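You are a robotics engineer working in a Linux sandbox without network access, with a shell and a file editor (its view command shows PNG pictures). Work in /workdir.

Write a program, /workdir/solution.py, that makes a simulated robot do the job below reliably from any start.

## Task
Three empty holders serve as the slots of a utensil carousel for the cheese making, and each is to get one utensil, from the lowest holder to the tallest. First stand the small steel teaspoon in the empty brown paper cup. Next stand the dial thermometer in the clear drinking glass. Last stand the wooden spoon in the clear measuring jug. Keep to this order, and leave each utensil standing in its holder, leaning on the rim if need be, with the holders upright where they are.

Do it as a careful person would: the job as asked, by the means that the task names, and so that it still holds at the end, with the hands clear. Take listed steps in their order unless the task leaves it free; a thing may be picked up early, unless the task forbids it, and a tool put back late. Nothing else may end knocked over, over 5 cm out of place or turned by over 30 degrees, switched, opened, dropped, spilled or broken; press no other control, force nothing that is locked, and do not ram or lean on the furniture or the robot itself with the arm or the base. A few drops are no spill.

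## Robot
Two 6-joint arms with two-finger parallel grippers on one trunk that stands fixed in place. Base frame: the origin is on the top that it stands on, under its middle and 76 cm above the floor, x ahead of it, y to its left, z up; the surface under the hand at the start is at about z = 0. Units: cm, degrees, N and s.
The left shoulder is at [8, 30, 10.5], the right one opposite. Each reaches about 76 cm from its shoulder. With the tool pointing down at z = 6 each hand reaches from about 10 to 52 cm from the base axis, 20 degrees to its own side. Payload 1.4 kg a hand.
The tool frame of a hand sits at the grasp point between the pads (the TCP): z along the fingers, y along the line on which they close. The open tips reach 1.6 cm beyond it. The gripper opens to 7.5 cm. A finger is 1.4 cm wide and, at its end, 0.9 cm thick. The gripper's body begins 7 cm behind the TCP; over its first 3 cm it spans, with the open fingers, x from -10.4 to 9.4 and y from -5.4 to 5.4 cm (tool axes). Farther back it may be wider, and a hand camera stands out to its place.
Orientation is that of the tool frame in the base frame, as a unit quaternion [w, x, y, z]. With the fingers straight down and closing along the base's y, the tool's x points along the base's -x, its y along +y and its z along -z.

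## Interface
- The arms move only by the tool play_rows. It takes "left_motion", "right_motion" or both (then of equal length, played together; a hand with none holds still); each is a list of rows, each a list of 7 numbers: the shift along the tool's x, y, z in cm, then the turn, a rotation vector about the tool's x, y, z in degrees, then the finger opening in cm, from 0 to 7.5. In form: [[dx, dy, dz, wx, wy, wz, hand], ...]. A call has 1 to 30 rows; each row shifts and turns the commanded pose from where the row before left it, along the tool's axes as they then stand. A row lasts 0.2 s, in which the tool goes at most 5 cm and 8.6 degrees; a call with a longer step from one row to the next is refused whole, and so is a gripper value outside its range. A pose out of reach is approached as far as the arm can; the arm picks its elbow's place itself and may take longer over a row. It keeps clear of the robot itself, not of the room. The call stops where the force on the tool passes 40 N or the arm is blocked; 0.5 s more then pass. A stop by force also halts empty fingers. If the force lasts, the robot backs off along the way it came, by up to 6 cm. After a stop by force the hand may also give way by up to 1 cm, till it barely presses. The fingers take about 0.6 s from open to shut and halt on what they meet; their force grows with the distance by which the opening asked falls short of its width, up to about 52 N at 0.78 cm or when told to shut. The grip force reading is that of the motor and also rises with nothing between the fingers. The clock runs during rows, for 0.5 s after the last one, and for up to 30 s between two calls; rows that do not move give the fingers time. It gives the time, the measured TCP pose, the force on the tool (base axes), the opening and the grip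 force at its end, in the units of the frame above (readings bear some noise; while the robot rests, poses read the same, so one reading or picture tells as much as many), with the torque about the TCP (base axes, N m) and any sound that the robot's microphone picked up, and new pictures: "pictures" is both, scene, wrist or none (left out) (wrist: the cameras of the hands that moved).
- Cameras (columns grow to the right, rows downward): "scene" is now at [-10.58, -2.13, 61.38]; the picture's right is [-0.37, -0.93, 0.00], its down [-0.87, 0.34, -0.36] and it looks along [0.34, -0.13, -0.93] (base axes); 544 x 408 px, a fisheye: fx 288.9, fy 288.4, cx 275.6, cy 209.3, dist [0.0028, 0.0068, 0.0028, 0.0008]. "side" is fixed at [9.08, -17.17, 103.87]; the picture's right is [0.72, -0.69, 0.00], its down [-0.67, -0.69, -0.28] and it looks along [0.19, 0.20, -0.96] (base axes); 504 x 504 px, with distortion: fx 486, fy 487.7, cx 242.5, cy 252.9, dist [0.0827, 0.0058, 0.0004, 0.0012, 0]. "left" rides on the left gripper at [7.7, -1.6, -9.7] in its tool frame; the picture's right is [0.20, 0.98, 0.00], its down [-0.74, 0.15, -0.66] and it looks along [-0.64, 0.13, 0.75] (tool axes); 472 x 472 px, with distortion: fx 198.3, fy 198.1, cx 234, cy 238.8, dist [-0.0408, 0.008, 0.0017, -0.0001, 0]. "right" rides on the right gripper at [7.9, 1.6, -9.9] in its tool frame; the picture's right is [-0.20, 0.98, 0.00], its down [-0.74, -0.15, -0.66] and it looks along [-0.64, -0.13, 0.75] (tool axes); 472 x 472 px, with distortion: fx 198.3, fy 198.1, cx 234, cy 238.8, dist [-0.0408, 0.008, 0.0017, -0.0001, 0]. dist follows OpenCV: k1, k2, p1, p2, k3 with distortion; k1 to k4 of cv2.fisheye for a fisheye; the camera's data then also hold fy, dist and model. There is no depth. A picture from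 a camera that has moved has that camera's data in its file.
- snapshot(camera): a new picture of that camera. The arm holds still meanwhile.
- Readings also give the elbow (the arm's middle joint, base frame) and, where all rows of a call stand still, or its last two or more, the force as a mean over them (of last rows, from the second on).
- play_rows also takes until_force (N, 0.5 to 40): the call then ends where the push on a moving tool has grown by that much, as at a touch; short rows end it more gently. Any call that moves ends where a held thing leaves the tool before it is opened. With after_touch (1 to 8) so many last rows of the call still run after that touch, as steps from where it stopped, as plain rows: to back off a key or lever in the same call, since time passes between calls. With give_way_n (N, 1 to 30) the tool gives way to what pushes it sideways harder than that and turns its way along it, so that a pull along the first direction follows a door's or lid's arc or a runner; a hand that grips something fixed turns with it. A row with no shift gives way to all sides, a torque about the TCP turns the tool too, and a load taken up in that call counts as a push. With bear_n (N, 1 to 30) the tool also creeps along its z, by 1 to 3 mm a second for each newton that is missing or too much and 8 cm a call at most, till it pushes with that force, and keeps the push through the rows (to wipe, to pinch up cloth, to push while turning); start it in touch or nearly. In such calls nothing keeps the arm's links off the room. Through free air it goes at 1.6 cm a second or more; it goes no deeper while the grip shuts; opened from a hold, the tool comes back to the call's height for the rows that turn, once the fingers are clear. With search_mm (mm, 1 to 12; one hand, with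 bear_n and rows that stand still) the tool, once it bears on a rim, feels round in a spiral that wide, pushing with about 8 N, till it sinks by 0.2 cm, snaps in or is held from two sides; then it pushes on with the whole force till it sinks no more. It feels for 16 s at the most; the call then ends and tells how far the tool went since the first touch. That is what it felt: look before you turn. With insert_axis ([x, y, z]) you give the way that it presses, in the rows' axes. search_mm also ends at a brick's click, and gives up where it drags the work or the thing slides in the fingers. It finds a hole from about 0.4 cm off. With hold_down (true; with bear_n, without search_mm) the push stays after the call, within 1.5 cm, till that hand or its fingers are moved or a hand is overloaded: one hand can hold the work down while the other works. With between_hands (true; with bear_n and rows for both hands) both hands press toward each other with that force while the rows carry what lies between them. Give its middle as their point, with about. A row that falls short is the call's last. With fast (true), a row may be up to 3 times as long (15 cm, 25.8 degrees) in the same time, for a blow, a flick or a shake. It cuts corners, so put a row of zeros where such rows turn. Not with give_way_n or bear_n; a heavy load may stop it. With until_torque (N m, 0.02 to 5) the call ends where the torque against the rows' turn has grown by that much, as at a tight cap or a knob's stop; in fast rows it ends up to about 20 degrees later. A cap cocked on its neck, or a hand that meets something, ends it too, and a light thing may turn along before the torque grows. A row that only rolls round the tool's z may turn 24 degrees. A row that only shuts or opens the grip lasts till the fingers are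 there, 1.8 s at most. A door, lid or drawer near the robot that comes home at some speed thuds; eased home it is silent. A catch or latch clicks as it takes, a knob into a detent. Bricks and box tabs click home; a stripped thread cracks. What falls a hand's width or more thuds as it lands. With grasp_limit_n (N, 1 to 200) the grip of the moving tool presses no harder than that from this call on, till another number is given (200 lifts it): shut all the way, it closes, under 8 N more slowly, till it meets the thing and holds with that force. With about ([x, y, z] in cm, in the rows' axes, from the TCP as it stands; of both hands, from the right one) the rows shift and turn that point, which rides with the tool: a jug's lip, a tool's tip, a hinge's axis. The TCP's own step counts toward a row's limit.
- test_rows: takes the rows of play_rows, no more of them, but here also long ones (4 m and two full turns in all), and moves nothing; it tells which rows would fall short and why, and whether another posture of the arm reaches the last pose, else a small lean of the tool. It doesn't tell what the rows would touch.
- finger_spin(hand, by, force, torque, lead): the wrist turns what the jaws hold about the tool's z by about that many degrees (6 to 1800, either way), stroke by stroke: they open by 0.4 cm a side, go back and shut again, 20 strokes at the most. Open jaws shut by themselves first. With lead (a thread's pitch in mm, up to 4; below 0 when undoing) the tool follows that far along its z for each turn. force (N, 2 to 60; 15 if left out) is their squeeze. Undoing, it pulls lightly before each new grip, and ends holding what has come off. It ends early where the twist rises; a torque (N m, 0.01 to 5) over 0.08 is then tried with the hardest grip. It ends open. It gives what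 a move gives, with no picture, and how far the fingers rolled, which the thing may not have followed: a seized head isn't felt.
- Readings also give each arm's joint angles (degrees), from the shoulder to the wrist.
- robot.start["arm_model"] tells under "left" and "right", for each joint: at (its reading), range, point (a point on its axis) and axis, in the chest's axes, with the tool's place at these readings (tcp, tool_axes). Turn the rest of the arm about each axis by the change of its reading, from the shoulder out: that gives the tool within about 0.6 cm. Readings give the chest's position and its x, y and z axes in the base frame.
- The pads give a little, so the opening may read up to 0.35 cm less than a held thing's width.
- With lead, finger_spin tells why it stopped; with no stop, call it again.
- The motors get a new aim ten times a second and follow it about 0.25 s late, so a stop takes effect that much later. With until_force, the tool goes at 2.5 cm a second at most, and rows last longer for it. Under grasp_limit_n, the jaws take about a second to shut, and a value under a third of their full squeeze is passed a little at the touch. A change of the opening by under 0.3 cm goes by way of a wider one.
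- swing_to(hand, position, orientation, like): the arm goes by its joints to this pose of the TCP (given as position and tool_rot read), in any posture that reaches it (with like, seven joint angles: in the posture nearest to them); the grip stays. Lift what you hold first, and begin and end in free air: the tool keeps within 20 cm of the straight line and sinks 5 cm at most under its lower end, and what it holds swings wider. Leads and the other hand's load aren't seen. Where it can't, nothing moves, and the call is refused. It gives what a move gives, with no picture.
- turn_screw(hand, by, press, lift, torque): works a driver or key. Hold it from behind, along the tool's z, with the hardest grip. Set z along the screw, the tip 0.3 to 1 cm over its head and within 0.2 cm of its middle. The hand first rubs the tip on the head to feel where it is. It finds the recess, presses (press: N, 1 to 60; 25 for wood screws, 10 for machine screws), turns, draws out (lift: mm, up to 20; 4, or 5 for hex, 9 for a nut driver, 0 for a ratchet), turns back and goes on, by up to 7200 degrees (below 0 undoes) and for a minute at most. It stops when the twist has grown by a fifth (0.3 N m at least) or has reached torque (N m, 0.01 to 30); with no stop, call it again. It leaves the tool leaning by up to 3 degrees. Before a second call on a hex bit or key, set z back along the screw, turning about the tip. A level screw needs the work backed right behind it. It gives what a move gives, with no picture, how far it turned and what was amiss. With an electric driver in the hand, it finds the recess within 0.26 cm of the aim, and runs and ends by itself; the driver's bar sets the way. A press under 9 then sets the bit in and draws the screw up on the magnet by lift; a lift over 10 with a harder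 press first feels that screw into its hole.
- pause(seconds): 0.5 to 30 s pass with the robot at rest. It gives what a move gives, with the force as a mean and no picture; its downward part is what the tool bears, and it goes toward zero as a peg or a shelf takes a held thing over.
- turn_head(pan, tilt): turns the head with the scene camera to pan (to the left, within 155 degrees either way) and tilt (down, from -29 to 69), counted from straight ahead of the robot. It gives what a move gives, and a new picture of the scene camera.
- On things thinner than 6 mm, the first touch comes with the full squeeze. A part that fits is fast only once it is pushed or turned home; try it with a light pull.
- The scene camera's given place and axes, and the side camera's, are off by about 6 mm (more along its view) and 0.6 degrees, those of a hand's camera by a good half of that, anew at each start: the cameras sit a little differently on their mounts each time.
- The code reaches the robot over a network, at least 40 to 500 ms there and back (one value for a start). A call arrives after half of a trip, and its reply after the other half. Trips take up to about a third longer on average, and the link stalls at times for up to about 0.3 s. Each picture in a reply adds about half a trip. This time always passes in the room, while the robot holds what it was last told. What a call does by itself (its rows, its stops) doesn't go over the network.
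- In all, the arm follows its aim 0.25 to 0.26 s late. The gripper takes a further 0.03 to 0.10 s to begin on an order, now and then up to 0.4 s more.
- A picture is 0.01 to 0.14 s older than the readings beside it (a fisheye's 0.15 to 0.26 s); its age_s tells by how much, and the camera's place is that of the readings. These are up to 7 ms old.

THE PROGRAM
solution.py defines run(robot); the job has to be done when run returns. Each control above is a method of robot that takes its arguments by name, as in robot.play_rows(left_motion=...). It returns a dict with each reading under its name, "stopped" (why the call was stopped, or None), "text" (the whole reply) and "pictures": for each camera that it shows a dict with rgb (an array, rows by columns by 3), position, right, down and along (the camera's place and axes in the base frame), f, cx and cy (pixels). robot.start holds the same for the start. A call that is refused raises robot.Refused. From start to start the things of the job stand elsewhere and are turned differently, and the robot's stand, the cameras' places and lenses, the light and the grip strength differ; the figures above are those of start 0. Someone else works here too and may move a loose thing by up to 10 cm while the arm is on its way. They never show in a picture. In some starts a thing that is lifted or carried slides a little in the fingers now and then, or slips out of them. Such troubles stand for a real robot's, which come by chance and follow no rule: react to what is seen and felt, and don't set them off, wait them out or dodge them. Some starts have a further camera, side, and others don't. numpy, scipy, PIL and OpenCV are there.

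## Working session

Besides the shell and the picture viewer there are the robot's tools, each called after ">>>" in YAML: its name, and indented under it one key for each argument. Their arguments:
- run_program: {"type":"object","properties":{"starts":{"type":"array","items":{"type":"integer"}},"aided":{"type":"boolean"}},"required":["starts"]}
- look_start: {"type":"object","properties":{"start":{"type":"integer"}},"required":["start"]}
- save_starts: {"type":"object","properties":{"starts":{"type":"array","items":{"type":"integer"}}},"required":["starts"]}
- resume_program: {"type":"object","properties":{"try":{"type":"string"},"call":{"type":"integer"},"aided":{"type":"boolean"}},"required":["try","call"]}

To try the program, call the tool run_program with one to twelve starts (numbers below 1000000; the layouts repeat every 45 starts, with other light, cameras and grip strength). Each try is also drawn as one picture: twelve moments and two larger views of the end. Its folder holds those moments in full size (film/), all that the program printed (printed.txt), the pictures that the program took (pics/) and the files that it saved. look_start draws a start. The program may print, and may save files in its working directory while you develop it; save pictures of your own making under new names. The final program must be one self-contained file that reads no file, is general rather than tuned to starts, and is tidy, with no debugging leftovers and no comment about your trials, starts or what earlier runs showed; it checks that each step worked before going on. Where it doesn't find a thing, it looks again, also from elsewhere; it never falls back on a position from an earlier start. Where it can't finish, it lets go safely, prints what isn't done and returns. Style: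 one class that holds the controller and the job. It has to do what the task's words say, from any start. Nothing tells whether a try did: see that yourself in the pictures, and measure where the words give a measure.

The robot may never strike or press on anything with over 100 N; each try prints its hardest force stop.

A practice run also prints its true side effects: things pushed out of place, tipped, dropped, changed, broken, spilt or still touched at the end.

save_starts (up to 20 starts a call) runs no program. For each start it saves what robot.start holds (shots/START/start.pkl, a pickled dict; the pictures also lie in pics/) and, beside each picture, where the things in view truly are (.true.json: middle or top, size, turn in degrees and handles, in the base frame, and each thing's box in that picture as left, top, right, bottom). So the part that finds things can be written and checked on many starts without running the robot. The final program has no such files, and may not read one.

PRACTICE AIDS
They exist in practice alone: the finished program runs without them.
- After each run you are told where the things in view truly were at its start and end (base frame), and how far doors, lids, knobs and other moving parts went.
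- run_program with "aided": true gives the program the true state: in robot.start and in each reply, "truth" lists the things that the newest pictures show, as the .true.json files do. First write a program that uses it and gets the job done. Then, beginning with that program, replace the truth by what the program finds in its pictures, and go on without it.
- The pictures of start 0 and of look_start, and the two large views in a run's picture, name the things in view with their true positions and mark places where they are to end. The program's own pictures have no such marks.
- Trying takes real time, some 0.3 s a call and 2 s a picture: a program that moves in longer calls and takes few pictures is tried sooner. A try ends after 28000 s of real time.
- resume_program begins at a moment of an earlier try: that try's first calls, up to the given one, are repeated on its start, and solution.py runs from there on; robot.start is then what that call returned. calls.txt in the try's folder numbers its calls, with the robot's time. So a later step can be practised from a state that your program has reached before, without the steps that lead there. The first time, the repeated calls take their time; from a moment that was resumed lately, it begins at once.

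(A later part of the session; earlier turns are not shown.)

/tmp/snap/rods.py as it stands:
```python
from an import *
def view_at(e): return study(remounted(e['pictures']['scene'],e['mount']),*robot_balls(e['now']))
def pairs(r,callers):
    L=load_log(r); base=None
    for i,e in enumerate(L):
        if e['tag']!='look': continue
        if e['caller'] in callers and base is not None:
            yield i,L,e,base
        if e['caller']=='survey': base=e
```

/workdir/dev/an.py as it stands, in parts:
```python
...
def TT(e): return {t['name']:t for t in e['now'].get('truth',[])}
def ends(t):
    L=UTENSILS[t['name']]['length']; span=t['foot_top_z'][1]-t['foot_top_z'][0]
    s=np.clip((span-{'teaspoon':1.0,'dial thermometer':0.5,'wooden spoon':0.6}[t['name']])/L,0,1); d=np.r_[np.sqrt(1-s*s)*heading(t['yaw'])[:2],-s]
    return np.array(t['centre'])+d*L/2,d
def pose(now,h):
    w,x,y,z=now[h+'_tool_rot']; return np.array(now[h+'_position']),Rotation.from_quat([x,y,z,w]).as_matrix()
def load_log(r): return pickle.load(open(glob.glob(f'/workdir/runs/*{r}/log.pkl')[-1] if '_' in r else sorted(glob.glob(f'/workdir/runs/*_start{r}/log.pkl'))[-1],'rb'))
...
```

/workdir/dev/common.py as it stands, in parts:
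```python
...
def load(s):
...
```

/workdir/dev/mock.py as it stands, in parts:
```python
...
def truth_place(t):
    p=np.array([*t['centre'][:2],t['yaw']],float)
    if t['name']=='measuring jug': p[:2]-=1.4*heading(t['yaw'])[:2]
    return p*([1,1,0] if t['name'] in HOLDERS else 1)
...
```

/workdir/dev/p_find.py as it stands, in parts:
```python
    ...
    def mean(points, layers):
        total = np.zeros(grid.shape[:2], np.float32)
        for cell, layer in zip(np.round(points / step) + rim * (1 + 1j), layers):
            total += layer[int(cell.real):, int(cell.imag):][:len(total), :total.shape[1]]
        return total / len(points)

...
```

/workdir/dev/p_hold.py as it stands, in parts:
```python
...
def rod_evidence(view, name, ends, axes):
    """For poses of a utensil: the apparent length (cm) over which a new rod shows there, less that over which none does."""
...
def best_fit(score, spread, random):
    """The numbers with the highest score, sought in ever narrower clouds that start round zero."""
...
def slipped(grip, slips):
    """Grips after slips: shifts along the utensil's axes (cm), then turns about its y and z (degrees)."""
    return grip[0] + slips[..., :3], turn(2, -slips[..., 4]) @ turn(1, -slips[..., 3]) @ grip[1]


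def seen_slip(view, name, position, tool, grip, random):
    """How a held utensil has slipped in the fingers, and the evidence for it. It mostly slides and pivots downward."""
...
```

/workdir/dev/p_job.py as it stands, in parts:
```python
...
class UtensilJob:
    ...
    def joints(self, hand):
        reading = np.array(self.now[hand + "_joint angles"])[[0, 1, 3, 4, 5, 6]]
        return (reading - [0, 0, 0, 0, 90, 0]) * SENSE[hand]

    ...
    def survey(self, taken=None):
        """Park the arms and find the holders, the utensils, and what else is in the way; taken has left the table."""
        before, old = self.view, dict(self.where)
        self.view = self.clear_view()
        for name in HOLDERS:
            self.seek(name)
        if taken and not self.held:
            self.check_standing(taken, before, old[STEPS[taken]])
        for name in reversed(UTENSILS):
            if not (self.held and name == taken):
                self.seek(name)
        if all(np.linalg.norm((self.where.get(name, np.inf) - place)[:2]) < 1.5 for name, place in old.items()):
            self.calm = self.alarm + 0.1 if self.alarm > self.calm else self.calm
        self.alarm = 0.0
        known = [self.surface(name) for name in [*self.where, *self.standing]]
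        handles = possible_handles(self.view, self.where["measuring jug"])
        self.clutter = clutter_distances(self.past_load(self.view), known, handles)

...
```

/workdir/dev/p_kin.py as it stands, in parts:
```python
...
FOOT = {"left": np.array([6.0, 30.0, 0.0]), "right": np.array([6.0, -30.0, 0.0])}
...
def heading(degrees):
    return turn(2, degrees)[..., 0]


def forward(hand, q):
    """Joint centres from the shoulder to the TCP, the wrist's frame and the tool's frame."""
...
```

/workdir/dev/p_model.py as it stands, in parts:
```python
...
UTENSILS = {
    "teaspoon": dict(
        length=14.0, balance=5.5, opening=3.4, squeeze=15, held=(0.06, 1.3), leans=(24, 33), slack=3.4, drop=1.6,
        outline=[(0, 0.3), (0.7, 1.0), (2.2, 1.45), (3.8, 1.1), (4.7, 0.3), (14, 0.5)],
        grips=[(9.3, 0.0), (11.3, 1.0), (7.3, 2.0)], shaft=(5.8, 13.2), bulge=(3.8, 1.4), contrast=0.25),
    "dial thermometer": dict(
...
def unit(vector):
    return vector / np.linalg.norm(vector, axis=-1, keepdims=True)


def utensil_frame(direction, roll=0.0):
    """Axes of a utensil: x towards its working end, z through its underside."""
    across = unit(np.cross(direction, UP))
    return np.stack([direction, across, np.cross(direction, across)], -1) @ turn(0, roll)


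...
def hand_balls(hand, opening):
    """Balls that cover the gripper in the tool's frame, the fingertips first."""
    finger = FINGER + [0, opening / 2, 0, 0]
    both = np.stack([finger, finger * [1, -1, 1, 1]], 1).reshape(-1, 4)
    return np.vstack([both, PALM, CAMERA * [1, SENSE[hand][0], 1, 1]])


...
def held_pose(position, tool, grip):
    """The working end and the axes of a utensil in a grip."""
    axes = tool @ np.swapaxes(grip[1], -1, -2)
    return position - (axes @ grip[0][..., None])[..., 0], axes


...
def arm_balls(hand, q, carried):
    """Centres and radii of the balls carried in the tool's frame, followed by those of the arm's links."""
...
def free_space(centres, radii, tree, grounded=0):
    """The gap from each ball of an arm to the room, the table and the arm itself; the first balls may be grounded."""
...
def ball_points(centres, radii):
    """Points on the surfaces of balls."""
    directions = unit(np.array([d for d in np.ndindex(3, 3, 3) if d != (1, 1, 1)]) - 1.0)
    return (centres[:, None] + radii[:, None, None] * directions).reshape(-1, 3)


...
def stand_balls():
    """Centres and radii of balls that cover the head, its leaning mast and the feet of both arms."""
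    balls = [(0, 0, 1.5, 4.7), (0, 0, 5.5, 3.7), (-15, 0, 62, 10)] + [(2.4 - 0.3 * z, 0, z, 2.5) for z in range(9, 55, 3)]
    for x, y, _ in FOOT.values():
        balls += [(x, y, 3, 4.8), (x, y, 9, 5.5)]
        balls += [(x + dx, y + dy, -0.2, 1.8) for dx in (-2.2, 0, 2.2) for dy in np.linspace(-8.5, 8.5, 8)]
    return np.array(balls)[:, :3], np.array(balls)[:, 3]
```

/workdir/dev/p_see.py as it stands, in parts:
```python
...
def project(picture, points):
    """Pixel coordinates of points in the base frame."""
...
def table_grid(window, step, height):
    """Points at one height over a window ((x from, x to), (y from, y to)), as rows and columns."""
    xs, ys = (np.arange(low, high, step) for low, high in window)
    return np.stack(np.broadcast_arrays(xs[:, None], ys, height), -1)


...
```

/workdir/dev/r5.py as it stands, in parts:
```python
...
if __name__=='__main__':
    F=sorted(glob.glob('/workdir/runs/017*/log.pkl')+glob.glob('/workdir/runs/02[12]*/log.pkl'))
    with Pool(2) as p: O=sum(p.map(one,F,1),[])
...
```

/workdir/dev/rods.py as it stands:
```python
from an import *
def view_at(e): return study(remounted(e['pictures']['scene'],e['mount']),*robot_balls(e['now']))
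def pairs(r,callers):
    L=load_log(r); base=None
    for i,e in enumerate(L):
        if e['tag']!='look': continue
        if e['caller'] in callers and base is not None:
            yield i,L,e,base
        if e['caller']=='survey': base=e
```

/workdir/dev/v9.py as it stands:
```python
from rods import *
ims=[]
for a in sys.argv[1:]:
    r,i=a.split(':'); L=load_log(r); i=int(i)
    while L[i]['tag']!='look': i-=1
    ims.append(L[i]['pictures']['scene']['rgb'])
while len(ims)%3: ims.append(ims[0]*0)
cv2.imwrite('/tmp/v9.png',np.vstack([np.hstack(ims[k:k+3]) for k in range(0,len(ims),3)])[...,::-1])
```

```bash
cd /workdir/dev; cat > d4.py <<'E'
from an import *
import re
O,now=pickle.load(open('/workdir/runs/030_start130/log.pkl','rb'))
SC,SR=stand_balls(); rows=[]
oc,orr=arm_balls('right',joints(now,'right'),hand_balls('right',7.5))
for p,R,q,g,txt in O:
    c,r=arm_balls('left',q,hand_balls('left',3.4)); c,r=c[12:-2],r[12:-2]
    D=np.linalg.norm(c[:,None]-SC,axis=-1)-r[:,None]-SR
    grp={'mast':D[:,:19].min(),'lf':D[:,19:21].min(),'rf':min(D[:,45:47].min(),(np.linalg.norm(c[:,None]-oc,axis=-1)-r[:,None]-orr).min())}
    k=min(grp,key=grp.get); bad='short' in txt
    rows.append((k,grp[k],bad,np.unravel_index(D.argmin(),D.shape),p,re.findall(r'short by ([\d.]+)',txt),'body' in txt))
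for k in ('mast','lf','rf'):
    print(k,' '.join(('%.1f'%x[1])+('!' if x[2] else '') for x in sorted(rows,key=lambda x:x[1]) if x[0]==k and (x[1]<5 or x[2])))
for x in rows:
    if x[2] and x[1]>2: print(x[0],'%.1f'%x[1],x[3][0]+12,x[3][1],x[4],x[5],x[6])
E
python d4.py
```

```text
mast -0.5! -0.2 -0.0! 0.0! 0.2 0.3! 0.3 0.5! 0.7! 0.7! 0.8! 0.9 1.0 1.2 1.3 1.3! 1.4 1.4 1.4! 1.5 1.7 1.8 1.9 2.0 2.0 2.0 2.0 2.2 2.4 2.4 2.6 2.6 2.7 2.9 2.9 3.1 3.2 3.4 3.6 3.6 3.8 3.9 4.0 4.0 4.1 4.2 4.3 4.5! 4.5 4.5 4.5 4.6 4.7 4.7 4.9
lf -4.6! -4.1! -2.5! -2.5! -1.3! -1.0! -0.9! -0.7! -0.7! -0.4! -0.3! -0.0! -0.0! 0.1! 0.5 0.6! 0.6! 0.6 0.8! 0.9 1.5 1.8 2.0! 2.1 2.2 2.2 2.3 2.3 2.8! 2.8 2.8! 2.9 2.9 3.1 3.1 3.2 3.4 3.4 3.5 3.6 3.6 3.8! 3.9 4.3 4.3 4.3! 4.4 4.6 4.6 4.6 4.6 4.7 4.8 4.9 4.9
rf 2.7 3.2 4.0
lf 3.8 23 20 [ 8.7 14.6  1.5] ['1.1'] True
lf 2.0 21 20 [ 5.6 16.7  1.5] ['2.0'] True
mast 4.5 15 21 [ 9.3 10.8  1.5] ['1.0'] True
lf 2.8 14 28 [12.7 45.3  1.5] ['0.5'] True
lf 2.8 12 28 [ 5.2 47.   1.5] ['2.3'] True
lf 4.3 20 20 [ 7.3 15.1  1.5] ['1.4'] True
```

```bash
cd /workdir/dev; cat >> d4.py <<'E'
print('---')
X=[(arm_balls('left',q,hand_balls('left',3.4)),'short' in txt,x[0]) for (p,R,q,g,txt),x in zip(O,rows) if x[0]=='lf' or (x[0]=='mast' and x[1]>2)]
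C=np.array([x[0][0][:-4] for x in X]); r=X[0][0][1][:-4]; bad=np.array([x[1] for x in X]); res=[]
for x0,a,z,first in product((3,4.5,6,7),(0,3,4.5,6,7.5,9),(-2,0,2,4,6,8),(0,6,12)):
    d=np.min([(np.linalg.norm(C[:,first:]-[x0,30+s*a,z],axis=-1)-r[first:]).min(1) for s in (-1,0,1)],0)
    t=d[bad].max(); res.append((((d<=t)&~bad).sum(),x0,a,z,first,round(t,1)))
print(len(X),bad.sum(),sorted(res)[:12])
E
python d4.py | sed -n '/---/,$p' | sed 's/np.int64//g; s/np.float64//g'
```

```text
---
228 23 [((14), 4.5, 3, 4, 0, (8.5)), ((14), 4.5, 3, 4, 6, (8.5)), ((14), 4.5, 4.5, 6, 0, (7.0)), ((14), 4.5, 4.5, 6, 6, (7.0)), ((14), 7, 6, 6, 0, (5.3)), ((14), 7, 6, 6, 6, (5.3)), ((14), 7, 6, 6, 12, (5.4)), ((15), 4.5, 4.5, 6, 12, (7.2)), ((15), 6, 6, 6, 12, (5.8)), ((15), 6, 6, 8, 0, (5.1)), ((15), 6, 6, 8, 6, (5.1)), ((15), 6, 6, 8, 12, (5.1))]
```

```bash
cd /workdir/dev; python an.py 024_start132 195 345 | grep -v "other_\|come_d" | cut -c1-230; python - <<'E'
from an import *
L=load_log('024_start132'); last={}
for i,e in enumerate(L):
    for n in ('measuring jug',):
        t=TT(e).get(n)
        if t and (n not in last or np.abs(np.subtract(t['centre'],last[n])).max()>0.3): print(i,e['tag'],e['now']['clock'],t['centre'],t['yaw'],e['now']['left_position'],e['held'] and -e['held'][2][0]); last[n]=t['centre']
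E
python v9.py 024_start132:170 024_start132:198 024_start132:205 024_start132:221 024_start132:227 024_start132:262
```

```text
 s0.3/0
158 208 pick_u sh0.03 GRIP l wood w1.06 d[0.3 0.4 0.6] s0.4/2 s0.0/0 i1.3
168 221 aim w1.06 tiperr [ 4.2 -3.4  0.4] SLIP 4.6 [ 0.   0.4 -1.5 -2.7 -0.5] sh0.01,0.05,1.59
173 226 clear_ w1.06 tiperr [ 6.4 -0.6 -2.3] pap 0.95(0.0) dri 0.65 mea 0.71(0.0)
191 248 clear_ w1.06 tiperr [ 6.4 -0.7 -2.5] dia 0.31 tea 0.41 i1.1
197 255 aim w1.06 tiperr [ 4.5 -3.5  0.3] SLIP 10.7 [ -1.3   0.4  -2.1 -20.5  -2.6] sh0.08,0.04,0.25 i2.2
203 259 aim w1.06 tiperr [ 2.2 -3.9 -7.9] SLIP 5.4 [-7.2  0.4  0.3 17.3 -0.2] sh0.06,0.04,0.94
208 264 clear_ w1.06 tiperr [  3.1   0.9 -13. ] pap 0.95(0.0) dri 0.62 mea 0.74(0.4) dia 0.27 tea 0.41 i2.2
217 273 aim w1.06 tiperr [ 2.3 -2.8 -9.2] SLIP 5.9 [-5.9  0.7 -0.2 19.8  0.4] sh0.02,0.05,0.12 i1.7
223 276 aim w1.06 tiperr [-2.4 -2.9 -2. ] SLIP 10.5 [ -0.7  -0.2   0.8 -25.2  -2.7] sh0.02,0.06,0.21 iinf
247 305 clear_ pap 0.96(0.0) dri 0.64 mea 0.75(0.4) STAND 0.1 az44/85.0 z[0.0, 1.6] woo 1.23(0.5) dia 0.27 tea 0.40 | c2.6 (0.0 1.1 2.6)
258 326 clear_ pap 0.96(0.0) dri 0.64 mea 0.75(0.4) woo 1.19(0.8) dia 0.28 tea 0.41 | c2.3 (0.0 1.1 2.3)
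0 slide 1.8 [50.7, 54.9, 7.3] 100.0 [39.89, 29.75, 18.39] None
166 carry 219.9 [55.3, 54.7, 7.3] 113.0 [49.18, 49.46, 36.38] [18.7 -0.   1.2]
201 carry 257.9 [53.6, 53.4, 7.3] 81.0 [48.87, 50.51, 36.51] [20.  -0.4  3.3]
```

View /tmp/v9.png

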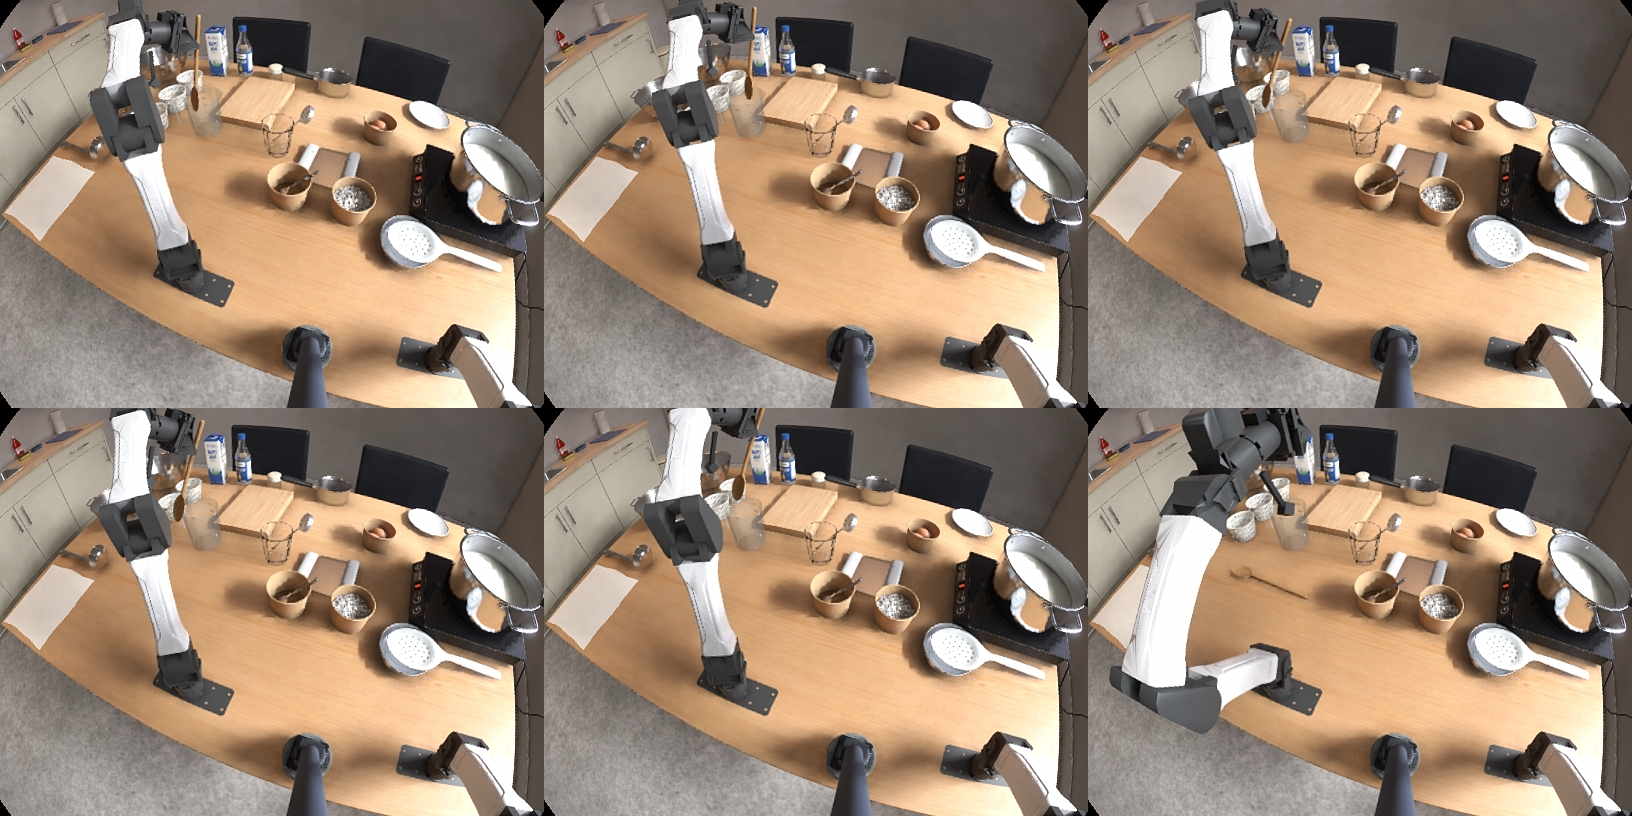

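```bash
cd /workdir/dev; cat > d5.py <<'E'
from an import *
L=load_log('024_start132')
for i,e in enumerate(L[:170]):
    t=TT(e).get('wooden spoon')
    if e['tag']=='find' and e['name']=='wooden spoon': print(i,'%.2f'%e['score'],e['place'],t and truth_place(t),end=' | ')
    if e['tag']=='line_up' and i>140: print('\nLU',e['score'],e['seen'],e['place'],end='')
    if e['held'] and e['held'][1]=='wooden spoon' and t and e['tag']=='carry':
        h,n,g=e['held']; p,R=pose(e['now'],h); A=R@g[1].T; print('\n',i,p,(np.array(t['centre'])-(p-A@g[0]-A[:,0]*14.95))@A,end='')
print()
# along-axis error at each grip and at the first aim, over all logs
for n in UTENSILS:
  o=[]
  for f in sorted(glob.glob('/workdir/runs/02[1-4]*/log.pkl')):
    L=pickle.load(open(f,'rb')); first=None
    for i,e in enumerate(L):
        if e['tag']=='gripped' and e['name']==n: first=None; fresh=True
        if e['held'] and e['held'][1]==n and n in TT(e):
            h,_,g=e['held']; p,R=pose(e['now'],h); A=R@g[1].T; err=(np.array(TT(e)[n]['centre'])-(p-A@g[0]-A[:,0]*UTENSILS[n]['length']/2))@A
            if first is None: first=err[0]
            if e['tag']=='look' and e['caller']=='aim' and fresh: o.append((first,err[0])); fresh=False
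  print(n,' '.join('%.1f/%.1f'%x for x in o))
E
python d5.py
```

```text
10 0.94 [ 18.2  53.6 138. ] [ 18.3  53.2 139. ] | 17 0.78 [ 18.2  53.4 138. ] [ 18.3  53.2 139. ] | 69 0.82 [ 18.6  52.  137.5] [ 18.3  53.2 139. ] | 117 0.77 [ 19.   51.7 138. ] [ 18.3  53.2 139. ] | 141 0.78 [ 18.4  52.2 137.5] [ 18.3  53.2 139. ] | 
LU 1.0401992797851562 [ 19.7  54.4 137.5] [ 18.4  52.2 137.5]
LU 0.7214192152023315 [ 19.4  53.6 137.5] [ 20.1  54.1 137.5]
 161 [22.2 50.6  5.5] [ 0.7 -0.6  0.3]
 163 [22.2 50.6 18.5] [ 0.9 -1.1  0.8]
 166 [49.2 49.5 36.4] [ 4.4 -1.4  1.1]
 167 [49.2 49.5 36.4] [ 4.4 -1.4  1.1]
teaspoon -0.2/0.6 0.1/0.2 0.3/0.7 0.1/0.9 0.5/0.6 0.0/-0.6 0.1/0.2 0.1/1.1 0.2/0.1 -0.2/-0.0 0.0/-1.4 0.1/0.4 -0.1/-3.0 -0.2/0.6 0.0/-0.7 0.2/0.4 0.2/0.6 0.1/1.8 0.4/0.8 -0.1/2.0 0.0/0.4 -0.2/0.1 -0.1/0.1 0.4/0.8 0.2/0.2 -0.2/-1.5
dial thermometer 0.1/-1.2 0.1/-0.5 0.1/0.4 0.0/-0.0 -0.0/0.1 0.1/-0.1 0.2/-0.2 -0.0/0.2 -0.0/0.0 0.0/0.4 -0.1/-0.6 0.1/0.1 -0.0/0.2 0.1/0.1 -0.1/0.3 -0.2/-0.2 -0.1/1.5 0.1/0.5 0.1/0.7 0.2/0.4 0.2/0.6 0.3/-0.1 -0.2/0.0 0.1/0.1 0.1/0.3
wooden spoon -0.6/-0.3 0.3/-0.1 -0.6/-0.3 -0.3/-0.2 -0.4/-0.4 -0.4/0.4 -0.3/1.6 0.7/1.0 0.8/0.4 0.8/0.6 1.6/0.3 1.0/1.7 -0.6/-1.0 -0.3/0.4 -0.3/-0.5 1.1/0.9 -0.4/-0.3 -0.2/-0.6 -0.0/-0.3 0.0/-0.2 0.2/0.6 -0.2/-0.5 0.3/-0.2 0.7/0.7 0.7/4.4 0.6/3.6
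```

```bash
cd /workdir/dev; sed -i "s#glob.glob('/workdir/runs/02\[12\]\*/log.pkl')#glob.glob('/workdir/runs/02[124]*/log.pkl')#" r5.py; export OMP_NUM_THREADS=1 OPENBLAS_NUM_THREADS=1; python r5.py; cat > d6.py <<'E'
from rods import *
O=[o for o in pickle.load(open('/tmp/r5.pkl','rb')) if o['kind']=='slip']
rng=np.random.default_rng(0)
for o in O:
    n=o['n']
    if n!='wooden spoon': continue
    v=dict(o['view']); v['new']=np.float32(v['new']); v['shown']=np.float32(v['shown'])
    end,A=held_pose(o['p'],o['R'],o['g']); tip,d=ends(o['t']); c=np.array(o['t']['centre'])
    s,ev=seen_slip(v,n,o['p'],o['R'],o['g'],rng); e2,A2=held_pose(o['p'],o['R'],slipped(o['g'],s))
    def evs(x): 
        dd=unit(d+x[:,3:4]*A[:,1]+x[:,4:5]*A[:,2]); return rod_evidence(v,n,c+x[:,:3]+dd*14.95,utensil_frame(dd))
    x=best_fit(lambda x:evs(x)-0.3*((x/[.4,.4,.4,.03,.03])**2).sum(1),[.4,.4,.4,.03,.03],rng)
    gp=o['p']+o['R'][:,2]*1.1; near=c+d*((gp-c)@d)
    if np.linalg.norm(e2-tip)>1.6 or np.linalg.norm(end-tip)>2.5: print(o['f'][4:],o['i'],'sight %.2f'%abs(o['R'][:,1]@unit(end-v['position'])),'at grip',((near-gp)@A)[1:],'dir',np.degrees(d@A)[1:],'slide %.1f'%((c-(end-A[:,0]*14.95))@A[:,0]),'fit',s,'ev %.1f true %.1f'%(ev,evs(x[None])[0]),'tiperr',(e2-tip))
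E
python d6.py
```

```text
461
start104 131 sight 0.55 at grip [ 0.5 -0.4] dir [-7.7 -5.9] slide 1.0 fit [-0.5 -0.   0.3 11.2 -3.9] ev 13.9 true 13.9 tiperr [0.2 1.4 1. ]
start105 155 sight 0.54 at grip [0.  0.1] dir [ -2.5 -38.5] slide -0.8 fit [ 1.4 -0.2 -1.  48.7  0.5] ev 15.5 true 12.4 tiperr [0.6 0.4 1.4]
start106 226 sight 0.68 at grip [-0.2 -0.9] dir [0.5 5.7] slide -0.3 fit [-0.  -0.3  0.2  1.7  0.5] ev 16.9 true 16.2 tiperr [-0.6  1.5  0.2]
start100 159 sight 0.59 at grip [0.4 0.3] dir [-3.1  5.1] slide 1.6 fit [-1.5 -0.1 -0.3 -1.2 -0.6] ev 15.6 true 14.8 tiperr [-0.4  1.3  0.3]
start114 121 sight 0.65 at grip [ 0.  -0.2] dir [1.8 4.4] slide 0.4 fit [-0.3 -0.3 -0.1  2.   1.3] ev 14.1 true 13.5 tiperr [-0.9  1.3  0.4]
start118 179 sight 0.61 at grip [-0.2 -1.7] dir [-1.9  0.2] slide 1.7 fit [-2.5 -0.   0.9  4.4  0.3] ev 13.5 true 13.0 tiperr [ 0.6  1.3 -0.4]
start118 183 sight 0.61 at grip [-0.7 -1.4] dir [-1.9  2.9] slide -1.1 fit [-0.3 -0.3 -0.1 -0.8 -0.6] ev 14.0 true 13.2 tiperr [ 1.7  1.  -1. ]
start120 266 sight 0.71 at grip [-0.4 -0.2] dir [4.4 5.1] slide 0.4 fit [0. 0. 0. 0. 0.] ev 0.0 true 0.0 tiperr [-1.3 -1.1  0.6]
start117 191 sight 0.55 at grip [ 0.2 -0.3] dir [8.2 7.9] slide -0.5 fit [-0.2  0.  -0.2 -6.9  3.7] ev 13.5 true 13.3 tiperr [ 1.7  0.5 -0.1]
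start117 197 sight 0.51 at grip [ 0.  -0.5] dir [6.2 2.2] slide -0.6 fit [-0.1  0.4 -0.1 -0.2  1.5] ev 13.3 true 12.8 tiperr [ 1.9  0.3 -0.1]
start117 203 sight 0.51 at grip [ 0.  -0.5] dir [5.  2.1] slide -0.5 fit [-0.2  0.3 -0.1 -0.2  0. ] ev 13.4 true 12.7 tiperr [ 2.1  0.5 -0.1]
start117 209 sight 0.49 at grip [ 0.1 -0.4] dir [4.  2.9] slide -0.9 fit [-0.1  0.4  0.  -0.2  1. ] ev 13.2 true 12.6 tiperr [ 2.1  0.2 -0.4]
start126 139 sight 0.68 at grip [ 0.2 -0.6] dir [-3.8  4.2] slide 0.0 fit [-0.2 -0.2  0.   0.  -0.9] ev 14.8 true 14.4 tiperr [0.5 1.5 0.2]
start127 133 sight 0.62 at grip [ 0.  -0.6] dir [6.7 3.3] slide -0.5 fit [ 0.3  0.5 -0.  -3.7  3.4] ev 15.7 true 15.5 tiperr [1.6 0.6 0. ]
start129 147 sight 0.62 at grip [ 0.2 -0.2] dir [-3.9  7.9] slide 0.7 fit [-1.2  0.2 -0.5 -3.8 -0.6] ev 16.2 true 15.6 tiperr [ 0.2  0.9 -0.3]
start132 168 sight 0.67 at grip [-0.3  1.6] dir [-7.9 -2.7] slide 4.4 fit [ 0.1  0.9 -1.2 -2.  -1.4] ev 4.6 true 6.0 tiperr [2.2 0.2 4.6]
start132 197 sight 0.66 at grip [-0.4  1.7] dir [-7.7 -3.1] slide 4.7 fit [ -0.3   1.6  -1.5 -20.9  -0.3] ev 10.4 true 8.8 tiperr [ 7.7 -3.3  6.1]
start132 203 sight 0.57 at grip [-0.5  1.4] dir [ -9.5 -17.6] slide 3.2 fit [-2.9  0.5 -0.2 22.3 -0.5] ev 5.0 true 4.7 tiperr [0.9 3.1 0.9]
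start132 217 sight 0.57 at grip [-0.9  1.2] dir [ -5.9 -20.1] slide 3.3 fit [-5.2  0.3 -0.7 21.4 -0.6] ev 6.2 true 4.9 tiperr [ 1.5  2.5 -2. ]
start132 223 sight 0.47 at grip [-0.2  1.1] dir [-9.1 -1.6] slide -2.2 fit [ -0.7  -0.6   0.4 -24.8  -3.3] ev 10.5 true 4.0 tiperr [12.5 -1.3 -0.4]
start132 289 sight 0.60 at grip [-0.4  1.7] dir [-6.3 -4.9] slide 3.6 fit [-1.8  1.1 -0.1 -1.5 -5.1] ev 9.0 true 7.4 tiperr [ 1.7 -0.7  1.6]
start132 295 sight 0.55 at grip [0.2 0.9] dir [-8.2 -3.8] slide 0.7 fit [ 0.2 -0.1  0.  -1.5  1.6] ev 2.7 true 2.5 tiperr [3.  1.8 1.6]
start132 301 sight 0.54 at grip [1.2 1.1] dir [-10.6   2.1] slide 1.1 fit [ 0.1  0.3 -0.3  1.9  2.3] ev 3.7 true 4.1 tiperr [-0.5  2.2  1.6]
```

```bash
cd /workdir/dev; cat > d7.py <<'E'
from rods import *
O=[o for o in pickle.load(open('/tmp/r5.pkl','rb')) if o['kind']=='slip']
rng=np.random.default_rng(0); top=[];bot=[]
for a in sys.argv[1:]:
    r,i=a.split(':'); o=next(o for o in O if o['f'].endswith(r) and o['i']==int(i)); n=o['n']; Ln=UTENSILS[n]['length']
    v=dict(o['view']); v['new']=np.float32(v['new']); v['shown']=np.float32(v['shown']); rgb=load_log(o['f'])[o['i']]['pictures']['scene']['rgb']
    end,A=held_pose(o['p'],o['R'],o['g']); tip,d=ends(o['t']); s,ev=seen_slip(v,n,o['p'],o['R'],o['g'],rng); e2,A2=held_pose(o['p'],o['R'],slipped(o['g'],s))
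    c=np.int32(project(v,tip-d*Ln/2)); x0,y0=c[0]-55,max(c[1]-70,0); k=3
    g=np.uint8(np.clip(v['new']/0.4,0,1)*255); g=np.dstack([g,g,np.where(v['shown']>0,g,120)]).astype(np.uint8)
    for im,out in ((rgb,top),(g,bot)):
        im=cv2.resize(im[y0:y0+140,x0:x0+110],None,fx=k,fy=k,interpolation=cv2.INTER_CUBIC)
        for (e,dd),col in (((tip,d),(0,255,0)),((e2,A2[:,0]),(255,0,0)),((end,A[:,0]),(255,255,0))):
            for t in (0,Ln/2,Ln): cv2.circle(im,tuple(np.int32((project(v,e-dd*t)-[x0,y0]+0.5)*k)),3,col,-1)
        out.append(im)
cv2.imwrite('/tmp/v9.png',np.vstack([np.hstack(top),np.hstack(bot)])[...,::-1])
E
python d7.py 132:168 132:197 132:223 132:295
```

```text
(no output)
```

View /tmp/v9.png

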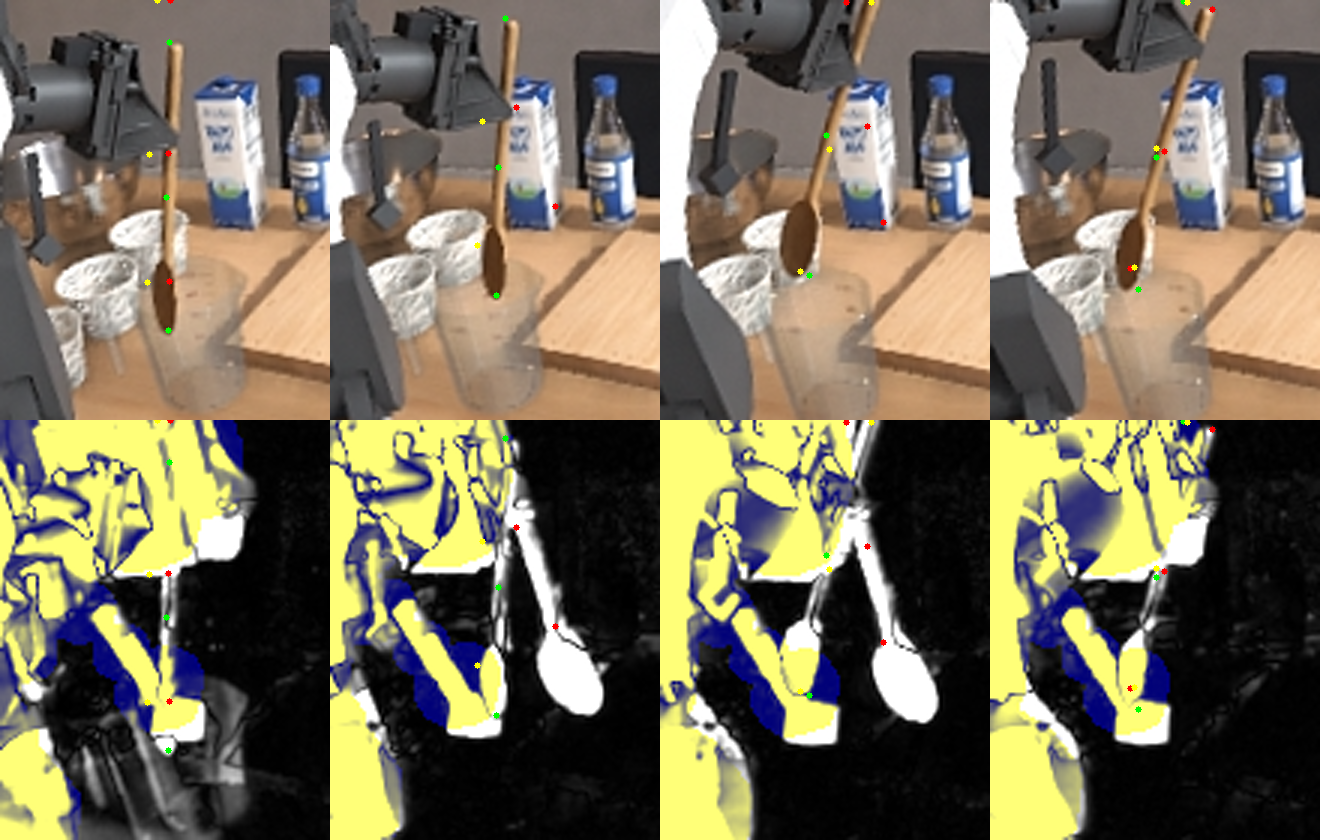

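```bash
cd /workdir/dev; cat > pk5.py <<'E'
from an import *
eye=np.array([-9.5,3.5,63.])
P=np.vstack([table_grid(((2,50),(-10,72)),3,0.).reshape(-1,3)]+[table_grid(((32,58),(-5,76)),4,z).reshape(-1,3) for z in (10.,20.,30.,38.)])
def hid(c,r):
    along=(c-eye)@unit(P-eye).T; m=((c-eye)**2).sum(-1,keepdims=True)-along**2
    return (m<(r[:,None]+0.8)**2).any(-2)
rng=np.random.default_rng(0); tree=cKDTree(ball_points(*stand_balls()))
q=rng.uniform([-60,-60,25,-80,0,0],[70,40,165,60,0,0],(30000,6)); q[0]=[4,-42,100,18,0,0]
w=forward('left',q)[0][3]-FOOT['left']; ok=((w*heading(q[:,0])).sum(1)>8)&(q[:,1:4].sum(1)>-20); q=q[ok]
c,r=arm_balls('left',q,hand_balls('left',4)); g=free_space(c,r,tree).min(1)
low=(c[:,:-3,2]-r[:-3]).min(1); reach=(np.linalg.norm((c-FOOT['left'])[...,:2],axis=-1)+r).max(1)
ok=(g>3)&(low>20)&(reach<36); ok[0]=True; q,c=q[ok],c[ok]
H=np.concatenate([hid(c[k:k+100],r) for k in range(0,len(c),100)]); both=(H&H[0]).mean(1); print(len(q),H[0].mean())
for ymin,ymax in ((-60,-30),(-30,-10),(-10,15),(15,70)):
    m=np.flatnonzero((q[:,0]>ymin)&(q[:,0]<ymax))
    for k in m[np.argsort(both[m])[:3]]: print(np.round(q[k,:4]),'both %.3f alone %.3f'%(both[k],H[k].mean()),forward('left',q[k])[0][4])
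for k in np.argsort(H.mean(1))[:4]: print('alone',np.round(q[k,:4]),H[k].mean())
E
python pk5.py
```

```text
3817 0.22683397683397682
[-50.  19.  33. -70.] both 0.042 alone 0.353 [20.2 12.8 79.6]
[-56. -30. 140. -65.] both 0.049 alone 0.424 [24.9  1.8 44.6]
[-39. -53. 157. -53.] both 0.050 alone 0.319 [27.7 12.6 37.5]
[-30. -30. 151. -77.] both 0.053 alone 0.340 [34.3 13.9 40.6]
[-24. -51. 148. -27.] both 0.058 alone 0.310 [33.8 17.4 34.1]
[-21. -45. 151. -40.] both 0.059 alone 0.294 [36.2 18.3 34.1]
[ -6. -37. 153. -58.] both 0.070 alone 0.289 [39.2 26.5 35.1]
[ -6. -33. 150. -64.] both 0.070 alone 0.301 [39.9 26.1 37.5]
[ -9. -54. 148. -25.] both 0.071 alone 0.298 [35.  25.4 34.9]
[ 70. -51. 160. -69.] both 0.037 alone 0.150 [14.8 53.9 40.5]
[ 66. -53. 156. -48.] both 0.041 alone 0.149 [17.5 56.  36.8]
[ 70. -53. 138. -24.] both 0.043 alone 0.178 [15.7 56.4 42.3]
alone [-40. -14.  43.  34.] 0.09942084942084942
alone [-32. -23.  60.  20.] 0.10424710424710425
alone [-34. -15.  44.  30.] 0.10424710424710425
alone [-57. -18.  53.  16.] 0.10521235521235521
```

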